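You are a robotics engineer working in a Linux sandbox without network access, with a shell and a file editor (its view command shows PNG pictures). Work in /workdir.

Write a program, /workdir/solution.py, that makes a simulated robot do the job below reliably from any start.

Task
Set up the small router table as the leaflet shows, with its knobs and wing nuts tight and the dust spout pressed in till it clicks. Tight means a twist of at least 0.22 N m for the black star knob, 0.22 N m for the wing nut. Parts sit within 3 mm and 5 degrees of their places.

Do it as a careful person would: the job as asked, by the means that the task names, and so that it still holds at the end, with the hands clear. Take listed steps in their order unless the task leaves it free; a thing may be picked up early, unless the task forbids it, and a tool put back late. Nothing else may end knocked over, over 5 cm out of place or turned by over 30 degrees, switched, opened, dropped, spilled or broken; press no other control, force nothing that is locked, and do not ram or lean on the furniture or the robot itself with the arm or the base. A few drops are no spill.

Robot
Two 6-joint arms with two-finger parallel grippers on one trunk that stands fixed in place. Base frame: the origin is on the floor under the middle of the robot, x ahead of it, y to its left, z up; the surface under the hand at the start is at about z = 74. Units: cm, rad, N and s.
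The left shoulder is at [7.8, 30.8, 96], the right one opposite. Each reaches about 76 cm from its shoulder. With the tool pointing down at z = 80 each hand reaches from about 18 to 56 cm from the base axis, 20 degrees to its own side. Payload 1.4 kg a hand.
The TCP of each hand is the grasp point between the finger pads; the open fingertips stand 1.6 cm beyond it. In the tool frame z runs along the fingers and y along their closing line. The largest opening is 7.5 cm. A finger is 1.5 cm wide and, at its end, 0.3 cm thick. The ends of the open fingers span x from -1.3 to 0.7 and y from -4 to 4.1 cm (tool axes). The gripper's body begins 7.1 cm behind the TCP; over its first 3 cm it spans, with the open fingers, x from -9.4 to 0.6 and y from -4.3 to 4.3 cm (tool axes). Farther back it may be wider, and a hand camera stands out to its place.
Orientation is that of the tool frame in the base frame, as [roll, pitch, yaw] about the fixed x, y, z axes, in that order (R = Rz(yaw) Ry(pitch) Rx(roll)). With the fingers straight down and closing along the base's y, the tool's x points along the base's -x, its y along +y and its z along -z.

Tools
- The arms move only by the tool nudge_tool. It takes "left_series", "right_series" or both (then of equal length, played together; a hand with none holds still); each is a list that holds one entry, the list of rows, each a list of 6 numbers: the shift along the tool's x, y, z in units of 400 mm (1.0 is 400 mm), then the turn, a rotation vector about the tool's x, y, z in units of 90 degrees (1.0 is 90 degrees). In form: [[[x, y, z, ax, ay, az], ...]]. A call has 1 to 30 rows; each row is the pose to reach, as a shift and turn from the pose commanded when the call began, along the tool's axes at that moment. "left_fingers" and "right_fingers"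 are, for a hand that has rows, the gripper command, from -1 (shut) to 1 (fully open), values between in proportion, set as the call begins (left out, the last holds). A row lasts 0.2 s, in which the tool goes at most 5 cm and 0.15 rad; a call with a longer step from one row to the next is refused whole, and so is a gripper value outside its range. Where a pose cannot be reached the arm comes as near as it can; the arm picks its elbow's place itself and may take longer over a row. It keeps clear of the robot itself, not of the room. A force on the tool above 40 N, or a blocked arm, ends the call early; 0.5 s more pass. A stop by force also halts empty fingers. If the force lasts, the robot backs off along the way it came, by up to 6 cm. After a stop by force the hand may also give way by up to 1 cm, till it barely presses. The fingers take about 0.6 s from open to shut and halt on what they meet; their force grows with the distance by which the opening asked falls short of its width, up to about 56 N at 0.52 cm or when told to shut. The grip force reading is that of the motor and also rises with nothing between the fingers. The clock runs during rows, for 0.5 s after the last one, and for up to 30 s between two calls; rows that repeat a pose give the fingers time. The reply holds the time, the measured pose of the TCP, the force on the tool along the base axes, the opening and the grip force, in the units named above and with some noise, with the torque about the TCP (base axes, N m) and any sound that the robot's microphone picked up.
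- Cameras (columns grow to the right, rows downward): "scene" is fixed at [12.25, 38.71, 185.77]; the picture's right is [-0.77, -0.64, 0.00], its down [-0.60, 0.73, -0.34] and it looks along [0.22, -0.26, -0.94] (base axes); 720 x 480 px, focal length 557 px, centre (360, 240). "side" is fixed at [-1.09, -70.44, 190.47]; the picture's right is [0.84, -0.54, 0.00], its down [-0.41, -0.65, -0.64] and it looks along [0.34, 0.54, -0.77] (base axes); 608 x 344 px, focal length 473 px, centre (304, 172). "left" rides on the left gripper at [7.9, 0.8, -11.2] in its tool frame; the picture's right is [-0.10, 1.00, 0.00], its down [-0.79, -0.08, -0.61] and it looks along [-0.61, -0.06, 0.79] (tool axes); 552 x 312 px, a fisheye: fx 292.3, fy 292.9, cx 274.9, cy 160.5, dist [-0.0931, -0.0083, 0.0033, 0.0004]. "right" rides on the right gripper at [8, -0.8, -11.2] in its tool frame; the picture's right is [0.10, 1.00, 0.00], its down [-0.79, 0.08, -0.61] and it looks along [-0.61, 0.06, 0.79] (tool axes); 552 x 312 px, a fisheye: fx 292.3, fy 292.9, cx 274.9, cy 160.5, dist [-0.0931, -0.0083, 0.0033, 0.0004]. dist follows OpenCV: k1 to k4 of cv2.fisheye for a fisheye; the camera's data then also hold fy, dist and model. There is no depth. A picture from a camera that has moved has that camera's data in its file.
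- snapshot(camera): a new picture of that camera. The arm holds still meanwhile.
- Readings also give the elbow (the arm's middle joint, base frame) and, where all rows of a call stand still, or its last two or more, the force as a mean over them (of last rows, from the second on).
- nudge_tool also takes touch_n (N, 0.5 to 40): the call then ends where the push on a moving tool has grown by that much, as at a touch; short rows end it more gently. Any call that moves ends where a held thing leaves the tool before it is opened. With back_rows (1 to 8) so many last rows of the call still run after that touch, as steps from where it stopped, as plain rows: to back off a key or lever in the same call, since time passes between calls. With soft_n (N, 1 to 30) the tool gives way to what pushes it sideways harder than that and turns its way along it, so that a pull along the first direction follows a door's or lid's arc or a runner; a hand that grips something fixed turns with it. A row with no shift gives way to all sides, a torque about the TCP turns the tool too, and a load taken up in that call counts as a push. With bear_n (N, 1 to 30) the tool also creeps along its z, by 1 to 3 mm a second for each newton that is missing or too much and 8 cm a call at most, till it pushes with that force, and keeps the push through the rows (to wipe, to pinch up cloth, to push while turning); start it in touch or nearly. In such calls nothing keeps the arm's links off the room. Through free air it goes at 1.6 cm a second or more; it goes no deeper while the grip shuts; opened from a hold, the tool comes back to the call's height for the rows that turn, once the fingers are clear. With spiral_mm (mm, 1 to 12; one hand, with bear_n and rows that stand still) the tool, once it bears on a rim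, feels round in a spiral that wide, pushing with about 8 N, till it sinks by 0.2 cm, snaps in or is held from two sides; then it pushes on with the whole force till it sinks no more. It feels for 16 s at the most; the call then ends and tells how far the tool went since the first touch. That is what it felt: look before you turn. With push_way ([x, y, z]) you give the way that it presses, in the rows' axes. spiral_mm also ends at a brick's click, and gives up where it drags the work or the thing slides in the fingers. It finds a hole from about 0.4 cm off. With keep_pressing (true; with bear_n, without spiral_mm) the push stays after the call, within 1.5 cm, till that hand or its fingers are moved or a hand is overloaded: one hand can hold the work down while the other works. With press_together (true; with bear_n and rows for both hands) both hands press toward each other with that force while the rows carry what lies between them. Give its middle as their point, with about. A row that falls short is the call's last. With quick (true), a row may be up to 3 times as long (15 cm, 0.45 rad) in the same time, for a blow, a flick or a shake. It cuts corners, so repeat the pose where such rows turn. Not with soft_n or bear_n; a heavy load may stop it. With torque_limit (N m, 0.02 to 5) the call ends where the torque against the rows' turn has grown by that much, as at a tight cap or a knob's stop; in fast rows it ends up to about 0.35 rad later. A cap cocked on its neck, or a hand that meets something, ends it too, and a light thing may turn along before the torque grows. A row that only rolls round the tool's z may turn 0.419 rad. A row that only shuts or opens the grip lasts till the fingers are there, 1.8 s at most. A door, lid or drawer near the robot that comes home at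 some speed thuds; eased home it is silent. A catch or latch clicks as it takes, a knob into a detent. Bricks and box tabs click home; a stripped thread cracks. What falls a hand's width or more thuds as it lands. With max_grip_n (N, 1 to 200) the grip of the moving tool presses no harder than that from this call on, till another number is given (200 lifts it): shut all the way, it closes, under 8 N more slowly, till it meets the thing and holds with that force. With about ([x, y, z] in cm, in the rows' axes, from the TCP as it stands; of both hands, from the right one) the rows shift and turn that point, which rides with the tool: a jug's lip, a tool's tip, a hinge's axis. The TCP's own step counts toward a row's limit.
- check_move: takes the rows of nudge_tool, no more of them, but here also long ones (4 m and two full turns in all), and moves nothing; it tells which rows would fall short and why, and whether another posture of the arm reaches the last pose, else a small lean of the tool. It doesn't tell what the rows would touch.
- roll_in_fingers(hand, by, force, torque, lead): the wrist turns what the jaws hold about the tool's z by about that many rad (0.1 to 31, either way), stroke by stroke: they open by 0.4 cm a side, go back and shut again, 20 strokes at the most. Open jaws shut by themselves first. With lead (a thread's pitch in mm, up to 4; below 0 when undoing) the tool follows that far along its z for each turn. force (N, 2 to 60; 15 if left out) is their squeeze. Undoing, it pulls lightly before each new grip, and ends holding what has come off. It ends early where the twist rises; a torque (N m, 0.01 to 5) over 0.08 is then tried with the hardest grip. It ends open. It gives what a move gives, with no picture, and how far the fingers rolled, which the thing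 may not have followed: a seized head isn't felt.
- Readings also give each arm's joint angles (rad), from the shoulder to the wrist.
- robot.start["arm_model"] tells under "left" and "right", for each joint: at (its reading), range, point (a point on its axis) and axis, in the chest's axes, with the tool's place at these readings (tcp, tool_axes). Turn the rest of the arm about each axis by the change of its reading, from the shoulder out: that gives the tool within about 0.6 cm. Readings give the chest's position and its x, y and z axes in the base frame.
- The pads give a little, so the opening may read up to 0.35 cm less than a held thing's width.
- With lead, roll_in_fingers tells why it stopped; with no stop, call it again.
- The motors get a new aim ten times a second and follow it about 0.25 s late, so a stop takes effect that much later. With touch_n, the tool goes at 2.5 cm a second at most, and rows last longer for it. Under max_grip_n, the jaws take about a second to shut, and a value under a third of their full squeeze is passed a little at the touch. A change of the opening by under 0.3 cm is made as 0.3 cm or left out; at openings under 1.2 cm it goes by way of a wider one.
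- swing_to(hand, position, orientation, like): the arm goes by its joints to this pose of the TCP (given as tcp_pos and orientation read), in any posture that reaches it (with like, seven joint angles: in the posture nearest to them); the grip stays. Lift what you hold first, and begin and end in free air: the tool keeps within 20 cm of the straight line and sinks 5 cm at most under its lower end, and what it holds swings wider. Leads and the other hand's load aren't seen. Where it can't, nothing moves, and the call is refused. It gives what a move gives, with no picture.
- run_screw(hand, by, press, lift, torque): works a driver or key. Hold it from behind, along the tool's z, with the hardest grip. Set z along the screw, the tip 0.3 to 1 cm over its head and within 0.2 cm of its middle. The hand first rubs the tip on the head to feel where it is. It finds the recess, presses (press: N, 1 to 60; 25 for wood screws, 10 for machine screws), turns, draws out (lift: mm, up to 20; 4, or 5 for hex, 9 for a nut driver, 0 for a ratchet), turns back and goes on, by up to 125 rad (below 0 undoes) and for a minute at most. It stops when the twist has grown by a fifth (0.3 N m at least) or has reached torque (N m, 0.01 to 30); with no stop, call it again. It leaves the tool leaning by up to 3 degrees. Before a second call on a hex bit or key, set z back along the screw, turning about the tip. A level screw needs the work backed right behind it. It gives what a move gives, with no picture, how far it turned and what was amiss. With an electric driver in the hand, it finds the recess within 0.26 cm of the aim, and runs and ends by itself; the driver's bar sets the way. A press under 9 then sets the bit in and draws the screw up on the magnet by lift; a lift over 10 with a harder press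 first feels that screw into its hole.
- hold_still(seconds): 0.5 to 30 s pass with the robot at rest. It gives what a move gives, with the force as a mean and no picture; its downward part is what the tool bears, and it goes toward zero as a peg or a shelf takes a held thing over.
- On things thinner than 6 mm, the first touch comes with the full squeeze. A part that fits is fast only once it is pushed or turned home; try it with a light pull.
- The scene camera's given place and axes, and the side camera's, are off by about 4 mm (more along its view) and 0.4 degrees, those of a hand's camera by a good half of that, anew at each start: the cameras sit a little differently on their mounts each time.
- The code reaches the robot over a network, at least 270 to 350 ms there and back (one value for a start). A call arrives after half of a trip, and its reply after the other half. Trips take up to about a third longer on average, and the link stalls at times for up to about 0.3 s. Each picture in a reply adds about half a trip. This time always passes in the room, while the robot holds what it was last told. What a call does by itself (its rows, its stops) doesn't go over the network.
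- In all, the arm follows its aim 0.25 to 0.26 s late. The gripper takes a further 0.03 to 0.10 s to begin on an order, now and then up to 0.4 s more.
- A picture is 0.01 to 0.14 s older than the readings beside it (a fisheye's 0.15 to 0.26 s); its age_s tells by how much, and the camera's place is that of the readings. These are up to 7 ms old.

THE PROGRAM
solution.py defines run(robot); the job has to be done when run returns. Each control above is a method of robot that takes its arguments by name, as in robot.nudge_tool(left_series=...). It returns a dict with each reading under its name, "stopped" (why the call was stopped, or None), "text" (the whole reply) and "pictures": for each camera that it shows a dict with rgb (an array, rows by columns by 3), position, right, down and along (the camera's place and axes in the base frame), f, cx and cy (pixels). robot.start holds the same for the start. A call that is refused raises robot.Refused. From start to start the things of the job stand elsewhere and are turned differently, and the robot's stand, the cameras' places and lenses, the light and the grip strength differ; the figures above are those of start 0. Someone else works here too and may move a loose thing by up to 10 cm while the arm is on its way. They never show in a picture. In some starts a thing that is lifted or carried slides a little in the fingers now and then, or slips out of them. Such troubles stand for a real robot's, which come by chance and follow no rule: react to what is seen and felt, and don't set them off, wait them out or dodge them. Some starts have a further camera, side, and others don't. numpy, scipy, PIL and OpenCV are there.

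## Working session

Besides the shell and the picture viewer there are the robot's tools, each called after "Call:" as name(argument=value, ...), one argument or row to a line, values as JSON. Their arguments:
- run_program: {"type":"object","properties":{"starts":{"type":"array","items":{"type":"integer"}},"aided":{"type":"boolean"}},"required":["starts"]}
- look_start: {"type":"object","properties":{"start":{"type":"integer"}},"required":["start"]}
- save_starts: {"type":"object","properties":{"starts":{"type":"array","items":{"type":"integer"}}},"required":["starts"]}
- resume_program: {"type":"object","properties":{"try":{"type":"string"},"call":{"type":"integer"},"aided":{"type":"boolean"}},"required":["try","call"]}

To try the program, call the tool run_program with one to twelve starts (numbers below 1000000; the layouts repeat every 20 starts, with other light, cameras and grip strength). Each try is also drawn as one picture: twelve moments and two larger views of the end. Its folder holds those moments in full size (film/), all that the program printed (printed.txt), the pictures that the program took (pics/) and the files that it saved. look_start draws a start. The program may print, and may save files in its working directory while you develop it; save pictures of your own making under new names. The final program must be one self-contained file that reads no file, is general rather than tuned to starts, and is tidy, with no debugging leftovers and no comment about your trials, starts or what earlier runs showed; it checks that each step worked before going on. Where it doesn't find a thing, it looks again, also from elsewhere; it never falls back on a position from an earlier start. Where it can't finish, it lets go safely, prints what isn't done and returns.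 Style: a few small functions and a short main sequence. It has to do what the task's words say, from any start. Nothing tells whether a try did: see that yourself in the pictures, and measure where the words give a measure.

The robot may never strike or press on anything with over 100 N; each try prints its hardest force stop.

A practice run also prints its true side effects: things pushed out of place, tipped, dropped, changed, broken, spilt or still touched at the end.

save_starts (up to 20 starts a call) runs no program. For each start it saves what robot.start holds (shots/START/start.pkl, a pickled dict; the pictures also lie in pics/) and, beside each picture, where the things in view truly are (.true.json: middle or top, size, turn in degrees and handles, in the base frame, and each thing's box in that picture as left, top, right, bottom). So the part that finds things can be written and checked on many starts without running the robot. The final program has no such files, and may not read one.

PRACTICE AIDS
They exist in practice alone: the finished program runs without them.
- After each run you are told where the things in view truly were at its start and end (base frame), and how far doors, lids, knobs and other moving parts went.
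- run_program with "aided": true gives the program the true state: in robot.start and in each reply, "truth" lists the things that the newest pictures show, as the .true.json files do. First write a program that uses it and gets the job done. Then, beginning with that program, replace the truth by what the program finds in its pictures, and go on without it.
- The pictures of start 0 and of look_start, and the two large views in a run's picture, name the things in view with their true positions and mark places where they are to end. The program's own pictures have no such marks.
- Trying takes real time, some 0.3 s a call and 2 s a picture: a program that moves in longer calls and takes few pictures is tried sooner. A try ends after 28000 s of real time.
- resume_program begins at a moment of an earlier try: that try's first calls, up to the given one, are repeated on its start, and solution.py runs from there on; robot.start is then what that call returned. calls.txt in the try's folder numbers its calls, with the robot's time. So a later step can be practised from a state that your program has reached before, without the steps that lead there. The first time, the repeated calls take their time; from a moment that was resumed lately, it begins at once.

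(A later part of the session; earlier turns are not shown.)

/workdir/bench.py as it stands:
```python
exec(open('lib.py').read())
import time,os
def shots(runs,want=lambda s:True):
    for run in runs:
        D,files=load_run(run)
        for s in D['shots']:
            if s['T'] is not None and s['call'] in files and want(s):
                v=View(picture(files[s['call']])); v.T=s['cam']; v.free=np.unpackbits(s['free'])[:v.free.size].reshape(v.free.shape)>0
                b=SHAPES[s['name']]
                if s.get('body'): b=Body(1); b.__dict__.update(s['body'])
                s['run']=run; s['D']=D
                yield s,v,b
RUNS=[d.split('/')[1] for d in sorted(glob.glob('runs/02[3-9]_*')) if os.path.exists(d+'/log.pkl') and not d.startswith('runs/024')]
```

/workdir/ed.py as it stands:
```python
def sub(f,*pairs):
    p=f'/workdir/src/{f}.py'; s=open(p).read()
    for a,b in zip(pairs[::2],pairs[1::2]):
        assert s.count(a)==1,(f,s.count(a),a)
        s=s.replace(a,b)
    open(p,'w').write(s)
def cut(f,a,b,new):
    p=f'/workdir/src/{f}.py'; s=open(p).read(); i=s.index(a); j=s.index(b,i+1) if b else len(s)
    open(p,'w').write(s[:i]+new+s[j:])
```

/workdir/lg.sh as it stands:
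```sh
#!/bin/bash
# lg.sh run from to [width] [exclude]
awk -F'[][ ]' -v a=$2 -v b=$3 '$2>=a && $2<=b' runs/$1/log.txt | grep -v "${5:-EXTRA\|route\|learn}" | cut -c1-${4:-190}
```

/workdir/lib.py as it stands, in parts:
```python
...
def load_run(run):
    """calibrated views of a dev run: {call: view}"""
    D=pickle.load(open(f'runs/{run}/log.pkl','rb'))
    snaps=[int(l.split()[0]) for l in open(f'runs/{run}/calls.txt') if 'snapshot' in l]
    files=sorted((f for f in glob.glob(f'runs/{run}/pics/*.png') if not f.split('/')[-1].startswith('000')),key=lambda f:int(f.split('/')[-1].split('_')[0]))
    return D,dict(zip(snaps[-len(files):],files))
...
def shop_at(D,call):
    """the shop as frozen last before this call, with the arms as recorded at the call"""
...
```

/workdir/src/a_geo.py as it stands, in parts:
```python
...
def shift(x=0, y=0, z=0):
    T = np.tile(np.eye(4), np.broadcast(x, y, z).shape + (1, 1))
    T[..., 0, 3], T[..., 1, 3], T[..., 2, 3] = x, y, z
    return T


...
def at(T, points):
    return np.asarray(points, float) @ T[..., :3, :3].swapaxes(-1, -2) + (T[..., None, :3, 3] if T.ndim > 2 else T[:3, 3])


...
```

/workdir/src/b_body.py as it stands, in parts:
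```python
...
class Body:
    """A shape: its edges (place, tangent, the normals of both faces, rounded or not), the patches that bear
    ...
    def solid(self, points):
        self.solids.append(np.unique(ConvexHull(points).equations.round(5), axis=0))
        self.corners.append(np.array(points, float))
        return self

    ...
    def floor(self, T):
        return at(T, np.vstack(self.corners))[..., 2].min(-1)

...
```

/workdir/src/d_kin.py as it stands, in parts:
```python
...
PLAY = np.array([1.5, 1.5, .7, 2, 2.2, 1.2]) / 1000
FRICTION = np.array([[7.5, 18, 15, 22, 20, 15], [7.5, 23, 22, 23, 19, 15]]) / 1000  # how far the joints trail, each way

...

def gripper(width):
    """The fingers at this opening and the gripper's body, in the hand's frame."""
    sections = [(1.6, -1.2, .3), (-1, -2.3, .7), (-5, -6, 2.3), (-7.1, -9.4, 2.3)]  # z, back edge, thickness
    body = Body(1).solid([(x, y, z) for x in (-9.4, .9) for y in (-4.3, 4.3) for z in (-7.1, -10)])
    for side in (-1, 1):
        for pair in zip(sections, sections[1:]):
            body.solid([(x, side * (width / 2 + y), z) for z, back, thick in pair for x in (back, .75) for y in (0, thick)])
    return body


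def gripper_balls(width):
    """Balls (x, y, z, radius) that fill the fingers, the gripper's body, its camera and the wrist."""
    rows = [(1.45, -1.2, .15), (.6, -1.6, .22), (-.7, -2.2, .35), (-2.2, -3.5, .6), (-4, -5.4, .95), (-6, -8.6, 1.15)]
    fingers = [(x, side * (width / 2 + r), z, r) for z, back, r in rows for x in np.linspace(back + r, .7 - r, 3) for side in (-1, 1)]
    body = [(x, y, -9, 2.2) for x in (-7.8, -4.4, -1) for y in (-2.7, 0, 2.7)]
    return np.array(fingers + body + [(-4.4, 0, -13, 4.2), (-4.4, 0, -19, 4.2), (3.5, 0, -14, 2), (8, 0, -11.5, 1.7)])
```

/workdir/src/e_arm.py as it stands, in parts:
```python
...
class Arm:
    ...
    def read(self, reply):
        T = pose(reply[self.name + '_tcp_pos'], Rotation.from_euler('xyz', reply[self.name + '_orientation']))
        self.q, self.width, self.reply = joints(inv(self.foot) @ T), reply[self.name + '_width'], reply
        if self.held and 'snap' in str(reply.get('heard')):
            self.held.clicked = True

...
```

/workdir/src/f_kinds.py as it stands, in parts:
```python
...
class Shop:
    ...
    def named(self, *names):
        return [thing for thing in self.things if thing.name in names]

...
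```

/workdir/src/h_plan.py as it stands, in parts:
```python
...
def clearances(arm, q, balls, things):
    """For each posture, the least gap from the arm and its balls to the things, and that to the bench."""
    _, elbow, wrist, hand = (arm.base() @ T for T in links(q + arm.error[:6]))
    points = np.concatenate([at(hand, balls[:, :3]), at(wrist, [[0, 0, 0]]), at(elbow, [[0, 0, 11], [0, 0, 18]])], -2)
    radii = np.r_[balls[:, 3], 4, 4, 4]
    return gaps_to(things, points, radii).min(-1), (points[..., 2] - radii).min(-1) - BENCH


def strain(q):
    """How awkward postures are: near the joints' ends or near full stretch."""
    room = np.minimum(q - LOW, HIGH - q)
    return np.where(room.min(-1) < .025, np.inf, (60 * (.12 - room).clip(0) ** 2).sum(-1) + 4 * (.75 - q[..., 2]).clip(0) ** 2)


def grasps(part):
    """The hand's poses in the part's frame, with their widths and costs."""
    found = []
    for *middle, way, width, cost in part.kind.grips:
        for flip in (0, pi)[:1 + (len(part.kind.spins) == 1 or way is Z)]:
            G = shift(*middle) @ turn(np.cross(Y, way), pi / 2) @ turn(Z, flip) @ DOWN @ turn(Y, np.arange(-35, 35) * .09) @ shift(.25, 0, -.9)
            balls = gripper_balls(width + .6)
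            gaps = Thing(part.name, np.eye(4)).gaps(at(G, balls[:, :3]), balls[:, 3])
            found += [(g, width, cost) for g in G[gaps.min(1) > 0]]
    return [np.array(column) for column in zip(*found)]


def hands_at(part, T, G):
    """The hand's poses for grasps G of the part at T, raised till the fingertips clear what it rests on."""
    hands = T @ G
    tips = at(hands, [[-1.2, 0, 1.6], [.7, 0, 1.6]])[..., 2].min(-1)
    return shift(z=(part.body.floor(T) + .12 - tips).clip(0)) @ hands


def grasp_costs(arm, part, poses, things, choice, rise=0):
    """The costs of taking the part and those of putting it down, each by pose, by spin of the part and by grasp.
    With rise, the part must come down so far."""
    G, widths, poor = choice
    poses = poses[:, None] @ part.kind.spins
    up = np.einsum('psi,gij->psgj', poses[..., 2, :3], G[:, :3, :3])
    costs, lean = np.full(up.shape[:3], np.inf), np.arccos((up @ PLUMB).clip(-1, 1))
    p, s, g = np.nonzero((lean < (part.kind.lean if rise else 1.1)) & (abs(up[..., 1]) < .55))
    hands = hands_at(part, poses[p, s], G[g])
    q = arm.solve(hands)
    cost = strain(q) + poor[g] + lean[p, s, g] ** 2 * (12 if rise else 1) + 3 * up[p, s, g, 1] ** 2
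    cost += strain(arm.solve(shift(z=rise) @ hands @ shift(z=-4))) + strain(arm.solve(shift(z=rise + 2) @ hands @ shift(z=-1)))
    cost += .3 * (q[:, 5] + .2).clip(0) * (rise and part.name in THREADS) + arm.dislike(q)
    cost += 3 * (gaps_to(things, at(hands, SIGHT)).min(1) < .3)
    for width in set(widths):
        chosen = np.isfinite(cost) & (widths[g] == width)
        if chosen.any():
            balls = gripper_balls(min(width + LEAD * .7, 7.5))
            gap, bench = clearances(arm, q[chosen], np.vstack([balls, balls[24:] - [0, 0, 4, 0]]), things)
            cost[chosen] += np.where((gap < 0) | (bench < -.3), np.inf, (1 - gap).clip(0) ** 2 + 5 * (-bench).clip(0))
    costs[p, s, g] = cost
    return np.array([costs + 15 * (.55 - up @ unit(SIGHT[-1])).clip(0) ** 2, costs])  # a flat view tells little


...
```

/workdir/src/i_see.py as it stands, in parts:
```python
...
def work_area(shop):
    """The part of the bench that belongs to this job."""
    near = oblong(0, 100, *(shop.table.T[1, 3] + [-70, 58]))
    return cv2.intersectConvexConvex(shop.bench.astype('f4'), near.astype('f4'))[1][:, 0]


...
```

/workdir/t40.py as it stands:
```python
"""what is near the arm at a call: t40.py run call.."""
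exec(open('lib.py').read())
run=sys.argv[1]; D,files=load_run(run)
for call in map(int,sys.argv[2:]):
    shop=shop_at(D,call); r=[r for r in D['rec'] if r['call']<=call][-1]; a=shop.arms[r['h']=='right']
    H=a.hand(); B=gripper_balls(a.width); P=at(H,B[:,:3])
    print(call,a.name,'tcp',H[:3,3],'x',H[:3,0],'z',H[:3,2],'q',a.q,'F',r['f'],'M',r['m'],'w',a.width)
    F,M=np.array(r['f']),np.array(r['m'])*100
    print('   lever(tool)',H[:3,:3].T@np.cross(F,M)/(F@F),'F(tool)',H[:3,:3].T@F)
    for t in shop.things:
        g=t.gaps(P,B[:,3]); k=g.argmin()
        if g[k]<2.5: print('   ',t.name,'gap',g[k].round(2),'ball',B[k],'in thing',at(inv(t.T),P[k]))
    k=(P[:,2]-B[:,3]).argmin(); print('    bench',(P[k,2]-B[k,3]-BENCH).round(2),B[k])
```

```bash
cd /workdir; python3 t40.py 028_start3 539 572 554 582; ./lg.sh 028_start3 539 539;./lg.sh 028_start3 572 572; ./lg.sh 028_start5 386 393 200 XX;  python3 t40.py 028_start5 392; ./lg.sh 028_start6 255 263 200 XX;./lg.sh 028_start7 638 648 250 XX; ./lg.sh 028_start2 905 930 200 'EXTRA\|learn\|follow'
```

```text
539 left tcp [54.81 44.83 77.32] x [ 0.14 -0.98 -0.14] z [-0.01  0.14 -0.99] q [ 0.32  1.23  0.71  1.26 -0.14 -1.39] F [-3.4, -1.5, 6.3] M [-0.49, -0.05, 0.0] w 7.5
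   lever(tool) [5.89 0.21 0.26] F(tool) [ 0.16  3.52 -6.41]
    table gap 0.46 ball [  8.    0.  -11.5   1.7] in thing [-13.47  10.29   5.43]
    featherboard gap 2.08 ball [-1.38 -3.97  0.6   0.22] in thing [ 7.8  -0.5   2.94]
    bench 1.62 [0.55 3.9  1.45 0.15]
572 left tcp [55.41 45.3  77.33] x [ 0.14 -0.98 -0.13] z [-0.02  0.13 -0.99] q [ 0.32  1.33  0.52  1.37 -0.13 -1.38] F [-4.8, -2.8, 8.1] M [-0.5, -0.13, -0.15] w 7.42
   lever(tool) [ 5.17 -0.84  0.14] F(tool) [ 1.06  5.13 -8.31]
    table gap 1.29 ball [  8.    0.  -11.5   1.7] in thing [-14.12  10.87   5.51]
    featherboard gap 1.66 ball [-1.38 -3.93  0.6   0.22] in thing [7.38 0.09 2.91]
    bench 1.67 [0.55 3.86 1.45 0.15]
554 left tcp [57.24 48.62 81.19] x [-0.12  0.98 -0.15] z [ 0.2  -0.12 -0.97] q [0.3  1.12 0.79 1.17 0.18 1.73] F [-1.9, 1.9, 1.9] M [-0.33, 0.17, -0.01] w 7.38
   lever(tool) [-5.88 -3.44 -2.64] F(tool) [ 1.81 -1.22 -2.46]
    bench 4.84 [ 0.55 -3.84  1.45  0.15]
582 left tcp [29.74 64.04 97.61] x [-0.02 -0.98 -0.19] z [ 0.08  0.18 -0.98] q [ 0.96  0.54  1.13  1.37 -0.05 -0.57] F [-3.5, -4.0, -2.5] M [0.0, -0.04, 0.0] w 7.43
   lever(tool) [-0.07  0.26 -0.42] F(tool) [4.46 3.54 1.45]
    bench 21.66 [0.55 3.86 1.45 0.15]
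[539 1502]    follow left 4 miss [ -2.63 -10.16  14.19 -41.45   5.66  -7.67]
[572 1622]    follow left 4 miss [ -3.95  -8.12  13.26 -48.09   6.68  -6.19]
[386 1161]    noted spout [65.85 59.36 75.96] 0.65 [0.77 0.77] [ 8.49 -1.45  0.55] tilt 94.1/94 yaw 102.3/-162.0
[386 1161] plan spout [65.85 59.36] 240 cost 8.7 left first 2.8 to [40.39 -0.01] 0.1 lean 40.0 28.0
[386 1161] route left [64.2  56.25 79.2 ] len 92.0 gap [4.   1.94] 1.9
[388 1180]    follow left 32 miss [-0.88  0.07 -0.15  2.37 -0.23 -2.7 ]
[389 1180] part spout share 0.59 moved [-1.45  1.6   0.51 -0.08 -0.04  0.49] truth [7.26 0.19 1.1 ] tilt 94.1/94 yaw 102.4/-162.0
[389 1180] learn left 0.1 [ 0.    0.    0.73 -8.14 -2.55 -0.  ]
[390 1182]    follow left 2 miss [-1.2  -1.66 -1.25  1.02  3.72 -2.35]
[391 1182] part spout share 0.57 moved [ 0.62 -0.05 -0.41  0.13  0.05 -0.22] truth [7.74 0.06 0.5 ] tilt 94.2/94 yaw 102.6/-162.0
[391 1182] learn left 0.0 [ 0.    0.    0.19 -6.08 -1.47 -0.  ]
[392 1185]    follow left 5 miss [  4.87   3.99  12.77  14.17 -26.07  -0.04]
[393 1187] grip spout 0.0 F [0.0, 0.2, 1.0] M [0.03, -0.01, 0.03] w 0.0 lag [  5.  63. -48.  54.  12.  11.]
392 left tcp [66.18 58.64 77.81] x [ 0.4  -0.82 -0.41] z [ 0.37  0.55 -0.75] q [ 0.43  1.43  0.45  0.66 -0.34 -1.42] F [-1.7, -0.9, 1.7] M [0.05, -0.08, 0.06] w 5.17
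   lever(tool) [-2.96 -2.9  -0.04] F(tool) [-0.63  0.67 -2.4 ]
    spout gap 0.85 ball [-0.25 -2.73  1.45  0.15] in thing [-2.35  1.75  2.6 ]
    bench 0.92 [0.55 2.73 1.45 0.15]
[255 751]    noted knob [ 45.26 -10.94  75.18] 0.59 [0.81 0.61] [ 3.61 -1.38  0.14] tilt 0.0/0 yaw 44.2/164.0
[255 751] plan knob [ 45.26 -10.94] 44 cost 2.0 left first 0.4 to goal 0.1 lean 15.0 15.0
[255 751] route right [ 10.65 -56.96 101.98] len 93.0 gap [3.42 4.  ] 3.5
[257 765]    follow right 33 miss [-1.58 -0.04  1.15 -4.98  7.48  0.12]
[257 765] route left [ 43.21 -11.22  81.5 ] len 120.0 gap [4.   2.62] 3.2
[259 778]    follow left 42 miss [-0.78  0.93 -1.34  5.98  1.45  5.14]
[260 778] part knob share 0.52 moved [ 0.86 -3.88  0.94  2.18  2.38  0.41] truth [ 5.02 -5.75  1.06] tilt 3.2/0 yaw 44.7/164.0
[260 778] learn left 0.5 [ 0.    0.    1.08 37.49 42.3  -0.  ]
[261 780]    follow left 2 miss [-16.13  17.62 -27.28  73.78  73.97   1.94]
[262 780] part knob share 0.07 moved [-0.07  0.23 -0.05  0.02  0.01 -0.3 ] truth [ 4.93 -5.51  0.96] tilt 3.3/0 yaw 44.4/164.0
[262 780] TROUBLE the knob is not where it was
[638 1827]    follow left 37 miss [-1.67  1.4  -2.45  6.78  1.98  6.33]
[639 1827] part nut share 0.4 moved [-1.77  0.7  -0.18 -0.02 -0.02 -0.67] truth [-3.49  0.25  0.31] tilt 1.5/0 yaw 72.1/72.0
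[639 1827] learn left 0.1 [ 0.    0.    0.31 25.8  -8.01  0.  ]
[640 1829]    follow left 2 miss [-1.88  1.34 -3.72  4.37  6.62 10.  ]
[641 1829] part nut share 0.4 moved [ 0.77  1.51 -0.12  0.01 -0.01 -0.82] truth [-2.73  1.75  0.18] tilt 1.6/0 yaw 71.3/72.0
[641 1829] learn left 0.1 [ 0.    0.    0.19 25.76 -8.61  0.  ]
[642 1832]    follow left 4 miss [ 0.21 -1.39  0.47 -2.65 -1.69  2.34]
[643 1834] grip nut 3.5 F [-4.3, 3.2, 1.2] M [0.01, 0.0, 0.06] w 3.5 lag [  8.  26. -15. -15.  14.   9.]
[644 1836] EXTRA {'stopped': 'stopped in row 5 (left hand): the held thing left the tool; the commanded pose is now the measured one', 'stopped in row 5 (left hand)': 'the held thing left the tool; the commanded pose is now the measured one'}
[644 1836] STOP {'stopped': 'stopped in row 5 (left hand): the held thing left the tool; the commanded pose is now the measured one', 'stopped in row 5 (left hand)': 'the held thing left the tool; the commanded pose is now the measured one'} F [0.7, 
[645 1837] TROUBLE the left arm was stopped
[648 1842]    follow left 5 miss [ 0.66 -0.64  2.41 -5.28 -2.52  3.63]
[905 2586] route left [28.4  -8.55 81.6 ] len 127.0 gap [4.  2.2] 3.1
[908 2599] part block share 0.86 moved [ 2.14 -0.52  0.32 -0.04  0.17 -0.1 ] truth [ 0.33  0.15 -0.31] tilt 0.5/0 yaw 143.2/-37.0
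[910 2601] part block share 0.95 moved [ 0.97  0.77 -0.14  0.07  0.01  0.12] truth [ 1.3   0.89 -0.44] tilt 0.5/0 yaw 143.3/-37.0
[912 2605] grip block 2.73 F [0.2, -0.8, 4.4] M [0.01, 0.08, 0.01] w 2.73 lag [  1.  28.   7. -15. -14.  -4.]
[914 2607] held block share 0.9 moved [ 0.33  0.17  0.43  0.12 -0.14 -0.02] truth [ 1.47  0.23 -0.01] tilt 0.6/1 yaw 143.3/-37.0 w 2.73
[914 2607] STATE held
[914 2607] route left [29.19 29.24 86.78] len 92.0 gap [2.92 1.28] 1.6
[918 2619] table left share 0.94 sd [0.3  0.33 0.41 3.59 7.82 3.24]
[918 2619] held block share 0.97 moved [-0.24 -0.02 -0.43  0.11 -0.3  -0.05] truth [ 3.39  2.7  -1.37] tilt 0.4/1 yaw -90.9/89.0 w 2.73
[920 2621] table left share 0.93 sd [0.29 0.34 0.39 3.4  7.55 3.2 ]
[920 2621] held block share 0.95 moved [-0.05 -0.02  0.07 -0.04 -0.03  0.02] truth [ 2.83  2.06 -1.58] tilt 0.4/1 yaw -90.9/89.0 w 2.73
[924 2627] peck block 0 [ 1.05 -0.5   6.47  1.6   0.27 -1.52] F [-0.2, 0.2, 1.0] M [0.01, 0.04, -0.07] w 2.69 lag [ -4.  13.  18. -19.   1. -13.] TRUE [-1.19  0.46  8.  ] tilt 1 yaw -180.0 [ 9. 17. 13
[925 2629] press 0 [ 1.22  0.18  5.56 -0.77 -1.88  0.32] F [-0.3, -0.4, 10.8] M [0.0, -0.5, 0.03] w 2.69 lag [  7.  28.  28. -41.  15.  12.]
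[926 2630] press 4 [ 0.88 -0.7   5.37 -1.17 -0.76 -3.39] F [-0.8, 1.2, 14.4] M [-0.07, -0.64, 0.02] w 2.69 lag [ -5.  38.  36. -56.  -1. -16.]
[927 2632] press 8 [ 1.29  0.32  4.76 -2.15 -1.7   1.24] F [-1.6, -1.9, 16.9] M [-0.07, -0.69, -0.13] w 2.69 lag [  5.  47.  44. -68. -17. -17.]
[927 2632] TROUBLE the block does not go home
[927 2632] HALT troubles
[927 2632] END real 3495 cpu 380
```

```bash
cd /workdir; cat t28.py; python3 t28.py 028_start19 185 washer; python3 - <<'E'
exec(open('lib.py').read())
D,files=load_run('028_start19'); shop=shop_at(D,185); print(work_area(shop), shop.named('leaflet')[0].T)
E
```

```text
"""debug candidates: t28.py run call name"""
exec(open('bench.py').read())
run,call,name=sys.argv[1],int(sys.argv[2]),sys.argv[3]
D,files=load_run(run); s=[s for s in D['shots'] if s['call']==call and s['tag']=='note'][0]
S=pickle.loads(D['states'][max([k for k in D['states'] if k<=call] or [min(D['states'])])]); bench=S['rest']['bench']
v=View(picture(files[call])); v.T=s['cam']; v.free=np.unpackbits(s['free'])[:v.free.size].reshape(v.free.shape)>0
for t in S['things']:
    if t['name'] in('table','leaflet'):
        b=SHAPES[t['name']]
        if 'body' in t: b=Body(1); b.__dict__.update(t['body'])
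        v.blank(b,t['T'])
kind=KINDS[name]; ti=tints(v)[0]
like=v.free/(1+(((ti-kind.colour[:3])/kind.colour[3:])**2).sum(-1)**3)
ims=[overlay(v,[],1.2),cv2.resize(np.dstack([like*255]*3).astype('u1'),None,fx=1.2,fy=1.2)]
for t in s['truth'].get(name,[]):
    T=true_pose(name,t); print('truth',t['centre'],t['yaw'],t['tilt'])
    c=np.array(t['centre']); area=cv2.intersectConvexConvex(bench,ring(8+SHAPES[name].size()/4,*c[:2]).astype('f4'))[1][:,0]
    m=np.zeros(v.free.shape,'u1')
    for p in SHAPES[name].patches: cv2.fillConvexPoly(m,cv2.convexHull(v.pixel(at(T,p)).astype('i4')),1)
    if (m&v.free).any(): print('colour',np.percentile(ti[(m>0)&v.free],[15,50,85],axis=0).T,kind.colour)
    for n in sys.argv[3:]:
        C=candidates(v,n,area)
        for k in C: print(n,k.middle(),round(k.score,2),np.array(k.dev),'tilt',np.degrees(np.arccos(k.T[2,2].clip(-1,1))).round(),'yaw',np.degrees(np.arctan2(k.T[1,0],k.T[0,0])).round())
        ims.append(overlay(v,[(k.body,k.T) for k in C],1.2))
grid(ims,2,'view/sv.png')
truth [78.5, -2.1, 74.4] 17.0 0
colour [[ 0.17  0.21  0.22]
 [ 0.14  0.15  0.17]
 [-0.25  0.12  0.28]] [0.23 0.16 0.8  0.13 0.15 0.5 ]
washer [78.36 -3.2  74.16] 0.29 [0.31 0.92] tilt 0.0 yaw 10.0
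truth [49.2, 14.9, 83.8] 84.0 0
[[ 84.03  83.95]
 [ 31.    83.95]
 [ 31.   -23.  ]
 [ 35.   -29.5 ]
 [ 81.   -29.5 ]
 [ 84.   -29.  ]
 [ 84.5  -24.  ]
 [ 84.5  -19.  ]] [[-0.    1.    0.02 73.62]
 [-1.   -0.    0.01 20.97]
 [ 0.01 -0.02  1.   74.04]
 [ 0.    0.    0.    1.  ]]
```

View /workdir/runs/028_start3/film.png

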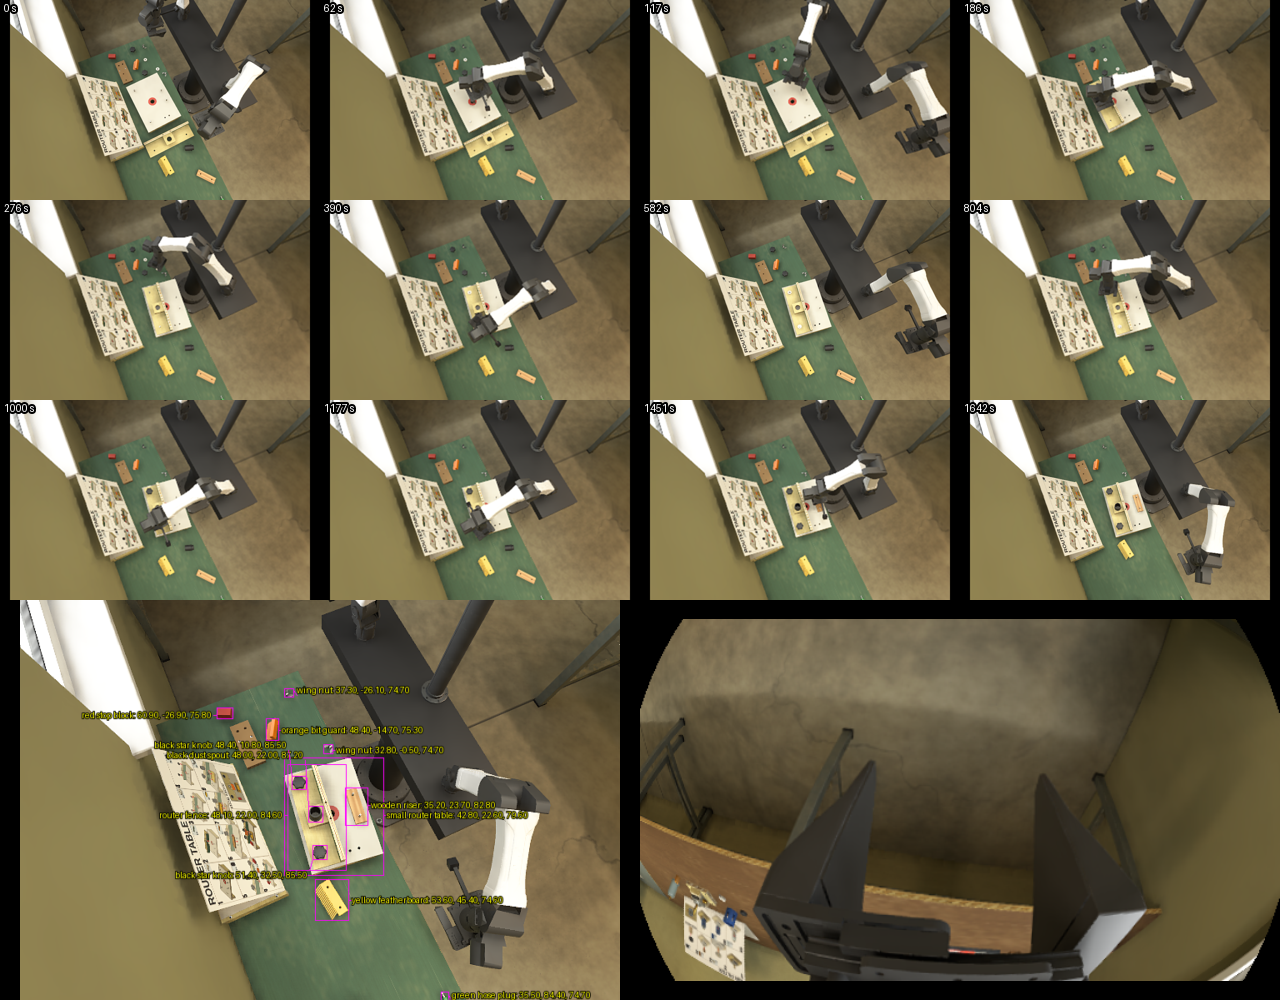

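```bash
cd /workdir; cp -r src src_028; grep STOP runs/028_start3/log.txt | tail -1 | sed 's/.*} F/F/'; cat > /tmp/e.py <<'E'
from ed import *
cut('d_kin','def gripper(width)',None,'''def gripper(width):
    """The fingers at this opening and the gripper's body, in the hand's frame."""
    body = Body(1).solid([(x, y, z) for x in (-9.4, .9) for y in (-4.3, 4.3) for z in (-7.1, -10)])
    for side in (-1, 1):
        for pair in zip(FINGER, FINGER[1:]):
            body.solid([(x, side * (width / 2 + y), z) for z, back, thick in pair for x in (back - .1, .75) for y in (0, thick)])
    return body


def gripper_balls(width):
    """Balls (x, y, z, radius) that fill the fingers, the gripper's body, its camera and the wrist. They are the more
    generous the farther they are from the fingertips."""
    rows = [(1.35, -.6, .15), (.6, -1.4, .22), (-.5, -2.6, .35), (-1.8, -4.3, .6), (-3.2, -6.6, .95), (-5.3, -9.7, 1.3)]
    fingers = [(x, side * (width / 2 + r), z, r) for z, back, r in rows for x in np.linspace(back + r, .7 - r, 4) for side in (-1, 1)]
    body = [(x, y, -9, 2.3) for x in (-7.8, -4.4, -1) for y in (-2.6, 0, 2.6)]
    return np.array(fingers + body + [(-4.4, 0, -13, 4.2), (-4.4, 0, -19, 4.2), (3.5, 0, -14, 2), *((8.5, y, -11.4, 2.1) for y in (-1.6, 1.6))])
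''')
sub('d_kin','''FRICTION =''','''FINGER = [(1.6, -.55, .3), (0, -1.9, .55), (-2.9, -5.6, 1.5), (-4.3, -9.4, 2.3), (-7.1, -9.4, 2.3)]  # z, back edge, thickness
TIPS = np.array([[-.5, 0, 1.5], [.6, 0, 1.5]])  # the corners of the fingers' ends
FRICTION =''')
sub('h_plan','4 * (.75 - q[..., 2]).clip(0) ** 2','20 * (.85 - q[..., 2]).clip(0) ** 2',
 'shift(.25, 0, -.9)','shift(.1, 0, -.9)',
 '''    tips = at(hands, [[-1.2, 0, 1.6], [.7, 0, 1.6]])[..., 2].min(-1)
    return shift(z=(part.body.floor(T) + .12 - tips).clip(0)) @ hands''',
 '''    return shift(z=(part.body.floor(T) + .05 - at(hands, TIPS)[..., 2].min(-1)).clip(0)) @ hands''',
 'balls[24:] - [0, 0, 4, 0]','balls[32:] - [0, 0, 4, 0]',
 '''gap, bench = clearances(arm, q[chosen], np.vstack([balls, balls[32:] - [0, 0, 4, 0]]), things)
            cost[chosen] += np.where((gap < 0) | (bench < -.3), np.inf, (1 - gap).clip(0) ** 2 + 5 * (-bench).clip(0))''',
 '''gap, bench = clearances(arm, q[chosen], np.vstack([balls, balls[32:] - [0, 0, 4, 0]]), things)
            cost[chosen] += np.where((gap < 0) | (bench < -.2), np.inf, 2 * (1 - gap).clip(0) ** 2 + 5 * (-bench).clip(0))''')
E
PYTHONPATH=. python3 /tmp/e.py; python3 t40.py 028_start17 82; python3 t40.py 028_start2 927 140 159;python3 t40.py 028_start3 539 572; python3 t40.py 028_start0 678;  python3 t40.py 028_start5 73; python3 t40.py 028_start8 131 154 189 207
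```

```text
F [-3.5, -4.0, -2.5] M [0.0, -0.04, 0.0] w 7.43 lag [  4.  15. -46.  44.  25.  22.]
82 left tcp [58.47 15.02 86.14] x [-0.9  -0.02 -0.44] z [ 0.44  0.01 -0.9 ] q [-0.3   0.94  0.95  0.82 -0.14 -0.37] F [3.4, -0.9, 9.3] M [-0.14, 0.3, 0.21] w 5.99
   lever(tool) [ 2.35 -1.96 -2.16] F(tool) [-7.13 -0.99 -6.86]
    table gap 2.34 ball [0.55 3.15 1.35 0.15] in thing [-3.09  4.14  2.49]
    bench 10.54 [0.55 3.15 1.35 0.15]
927 left tcp [29.33 29.4  84.81] x [-1.    0.01  0.01] z [-0.01  0.   -1.  ] q [-0.03  0.14  2.24  0.75 -0.02 -0.03] F [-1.6, -1.9, 16.9] M [-0.07, -0.69, -0.13] w 2.69
   lever(tool) [-4.08 -0.42 -0.37] F(tool) [  1.71  -1.92 -16.89]
    table gap -0.38 ball [-3.7  -1.94 -1.8   0.6 ] in thing [-10.58   0.33   4.38]
    bench 9.31 [-0.45 -1.49  1.35  0.15]
140 left tcp [50.21 16.73 76.65] x [-0.   -0.98 -0.18] z [ 0.    0.18 -0.98] q [-0.27  0.9   1.38  0.88 -0.19 -1.86] F [-0.8, -0.6, 4.4] M [0.02, -0.24, 0.09] w 4.17
   lever(tool) [-0.97 -4.92 -0.83] F(tool) [-0.2   0.79 -4.44]
    table gap -1.07 ball [-0.6   3.38 -5.3   1.3 ] in thing [ 0.03 11.23 -0.24]
    leaflet gap -0.18 ball [-0.6  -3.38 -5.3   1.3 ] in thing [  0.59 -10.72   7.95]
    bench 1.07 [0.55 2.23 1.35 0.15]
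159 left tcp [50.69 17.8  78.73] x [ 0.32  0.94 -0.07] z [-0.01 -0.07 -1.  ] q [-0.35  0.86  1.37  0.87  0.06  1.54] F [-5.5, 1.4, 16.4] M [-0.14, -0.88, 0.01] w 4.1
   lever(tool) [ 0.73  4.8  -1.67] F(tool) [ -1.6   -5.47 -16.39]
    table gap -0.87 ball [-5.65 -3.   -3.2   0.95] in thing [ 2.76 10.56  0.08]
    leaflet gap 0.08 ball [-0.6   3.35 -5.3   1.3 ] in thing [  0.43 -10.57  10.08]
    bench 3.17 [ 0.55 -2.2   1.35  0.15]
539 left tcp [54.81 44.83 77.32] x [ 0.14 -0.98 -0.14] z [-0.01  0.14 -0.99] q [ 0.32  1.23  0.71  1.26 -0.14 -1.39] F [-3.4, -1.5, 6.3] M [-0.49, -0.05, 0.0] w 7.5
   lever(tool) [5.89 0.21 0.26] F(tool) [ 0.16  3.52 -6.41]
    table gap -0.99 ball [  8.5   1.6 -11.4   2.1] in thing [-12.59   8.88   5.25]
    featherboard gap 2.27 ball [-1.18 -3.97  0.6   0.22] in thing [ 7.99 -0.49  2.91]
    bench 1.72 [0.55 3.9  1.35 0.15]
572 left tcp [55.41 45.3  77.33] x [ 0.14 -0.98 -0.13] z [-0.02  0.13 -0.99] q [ 0.32  1.33  0.52  1.37 -0.13 -1.38] F [-4.8, -2.8, 8.1] M [-0.5, -0.13, -0.15] w 7.42
   lever(tool) [ 5.17 -0.84  0.14] F(tool) [ 1.06  5.13 -8.31]
    table gap -0.78 ball [  8.5   1.6 -11.4   2.1] in thing [-13.23   9.46   5.35]
    featherboard gap 1.86 ball [-1.18 -3.93  0.6   0.22] in thing [7.58 0.1  2.89]
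    bench 1.77 [0.55 3.86 1.35 0.15]
678 right tcp [ 38.93 -20.03  77.42] x [-0.71  0.37  0.6 ] z [-0.52  0.29 -0.8 ] q [ 0.08  1.14  1.2   1.31 -0.36  0.51] F [4.7, -1.9, 2.8] M [-0.16, -0.37, -0.09] w 5.38
   lever(tool) [-6.23  1.51  2.99] F(tool) [-2.38  0.58 -5.25]
    rack gap 0.25 ball [-8.4   3.99 -5.3   1.3 ] in thing [-2.61  3.89  2.75]
    guard gap 2.04 ball [-7.8 -2.6 -9.   2.3] in thing [7.84 3.72 5.36]
    block gap 2.1 ball [0.55 2.84 1.35 0.15] in thing [-3.65  1.57  2.78]
    nut gap 1.16 ball [-0.45 -2.84  1.35  0.15] in thing [-2.3   1.39  2.2 ]
    bench 1.28 [-8.4  -3.99 -5.3   1.3 ]
73 left tcp [30.41  8.47 76.29] x [-0.97  0.03 -0.23] z [ 0.23 -0.01 -0.97] q [-0.69  0.51  2.11  0.38 -0.11 -0.73] F [-6.6, 1.8, 5.6] M [0.21, -0.43, 0.08] w 5.39
   lever(tool) [-3.82  2.3  -2.34] F(tool) [ 5.22  1.58 -6.96]
    trunk gap -0.11 ball [  8.5  -1.6 -11.4   2.1] in thing [19.49  7.23 85.46]
    table gap -0.29 ball [-5.8  4.  -5.3  1.3] in thing [  2.81 -12.01   0.57]
    nut gap 0.86 ball [-0.07  2.92  0.6   0.22] in thing [2.88 1.11 1.36]
    bench 0.69 [ 0.55 -2.84  1.35  0.15]
131 right tcp [ 70.   -12.23  77.97] x [-0.7  -0.41 -0.58] z [ 0.51  0.29 -0.81] q [ 0.28  1.27  0.66  0.42 -0.09 -0.17] F [-7.6, -1.5, 2.2] M [0.01, -0.02, 0.07] w 4.17
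   lever(tool) [-0.43  0.79 -0.01] F(tool) [ 4.67  2.5  -6.07]
    leaflet gap 0.55 ball [-8.4   3.38 -5.3   1.3 ] in thing [24.15 -2.84 13.18]
    washer gap 1.6 ball [0.55 2.23 1.35 0.15] in thing [-2.37 -1.51  2.55]
    bench 2.39 [0.55 2.23 1.35 0.15]
154 right tcp [ 69.09 -11.34  75.6 ] x [-0.8   0.06 -0.59] z [ 0.59 -0.04 -0.81] q [0.37 1.29 0.71 0.37 0.3  0.4 ] F [5.0, 2.8, 0.8] M [-0.04, 0.03, -0.03] w 0.0
   lever(tool) [-0.18  0.33 -0.84] F(tool) [-4.31  3.18  2.19]
    leaflet gap 0.58 ball [-1.   2.6 -9.   2.3] in thing [25.18 -9.58  9.49]
    rack gap 2.47 ball [  8.5  -1.6 -11.4   2.1] in thing [1.44 2.58 5.77]
    block gap 1.43 ball [  8.5   1.6 -11.4   2.1] in thing [-4.93 -2.96  5.79]
    washer gap 1.67 ball [-1.18  0.22  0.6   0.22] in thing [-1.34 -2.8   1.82]
    bench 0.04 [ 0.55 -0.15  1.35  0.15]
189 right tcp [ 69.01 -14.49  76.53] x [-0.38 -0.65 -0.66] z [ 0.32  0.58 -0.75] q [ 0.18  1.28  0.71  0.46 -0.49 -0.7 ] F [-9.5, -1.8, 2.9] M [-0.1, 0.02, -0.09] w 4.17
   lever(tool) [ 0.93 -0.65 -0.34] F(tool) [ 2.83  7.37 -6.29]
    rack gap 2.18 ball [  8.5   1.6 -11.4   2.1] in thing [-12.46  -2.71   5.48]
    bench 0.99 [ 0.55 -2.23  1.35  0.15]
207 right tcp [ 67.24 -11.53  76.32] x [-0.8   0.19 -0.56] z [ 0.54 -0.17 -0.82] q [0.4  1.28 0.67 0.52 0.42 0.58] F [-6.2, -2.4, -0.5] M [0.03, 0.01, 0.04] w 4.17
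   lever(tool) [ 0.25  0.45 -0.22] F(tool) [ 4.8  -3.88 -2.54]
    leaflet gap -0.17 ball [-1.   2.6 -9.   2.3] in thing [ 24.43 -10.52  10.26]
    block gap 1.18 ball [  8.5   1.6 -11.4   2.1] in thing [-3.31 -4.85  6.88]
    washer gap 1.4 ball [-1.18  2.31  0.6   0.22] in thing [-2.36 -1.    2.42]
    bench 0.68 [0.55 2.23 1.35 0.15]
```

```bash
cd /workdir && ls && wc -l src/*
```

```text
ba.py
bench.py
body.py
build.py
cam.py
cams6.pkl
colours.pkl
dev_arm.py
dev_head.py
devlib.py
dry.pkl
dry.py
e1.py
e2.py
e3.py
e4.py
e5.py
ed.py
kin.py
lg.sh
lib.py
main.py
main_s.py
models_dev.py
order.py
pics
plot.py
runs
shots
solution.py
src
src_025
src_028
src_old
start0
sv.py
svc.py
t1.py
t10.py
t11.py
t12.py
t13.py
t14.py
t15.py
t16.py
t17.py
t18.py
t19.py
t2.py
t20.py
t21.py
t22.py
t23.py
t24.py
t25.py
t26.py
t27.py
t28.py
t29.py
t3.py
t30.py
t31.py
t32.py
t33.py
t34.py
t35.py
t36.py
t37.py
t38.py
t39.py
t4.py
t40.py
t41.py
t42.py
t5.py
t6.py
t7.py
t8.py
t9.py
tablefits.pkl
tablefits2.pkl
v1.py
v2.py
v3.py
v4.py
v5.py
view
views6.pkl
   90 src/a_geo.py
  147 src/b_body.py
  137 src/c_cam.py
   52 src/d_kin.py
  168 src/e_arm.py
   94 src/f_kinds.py
   92 src/g_find.py
  171 src/h_plan.py
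  177 src/i_see.py
  226 src/j_hand.py
  240 src/k_job.py
 1594 total
```

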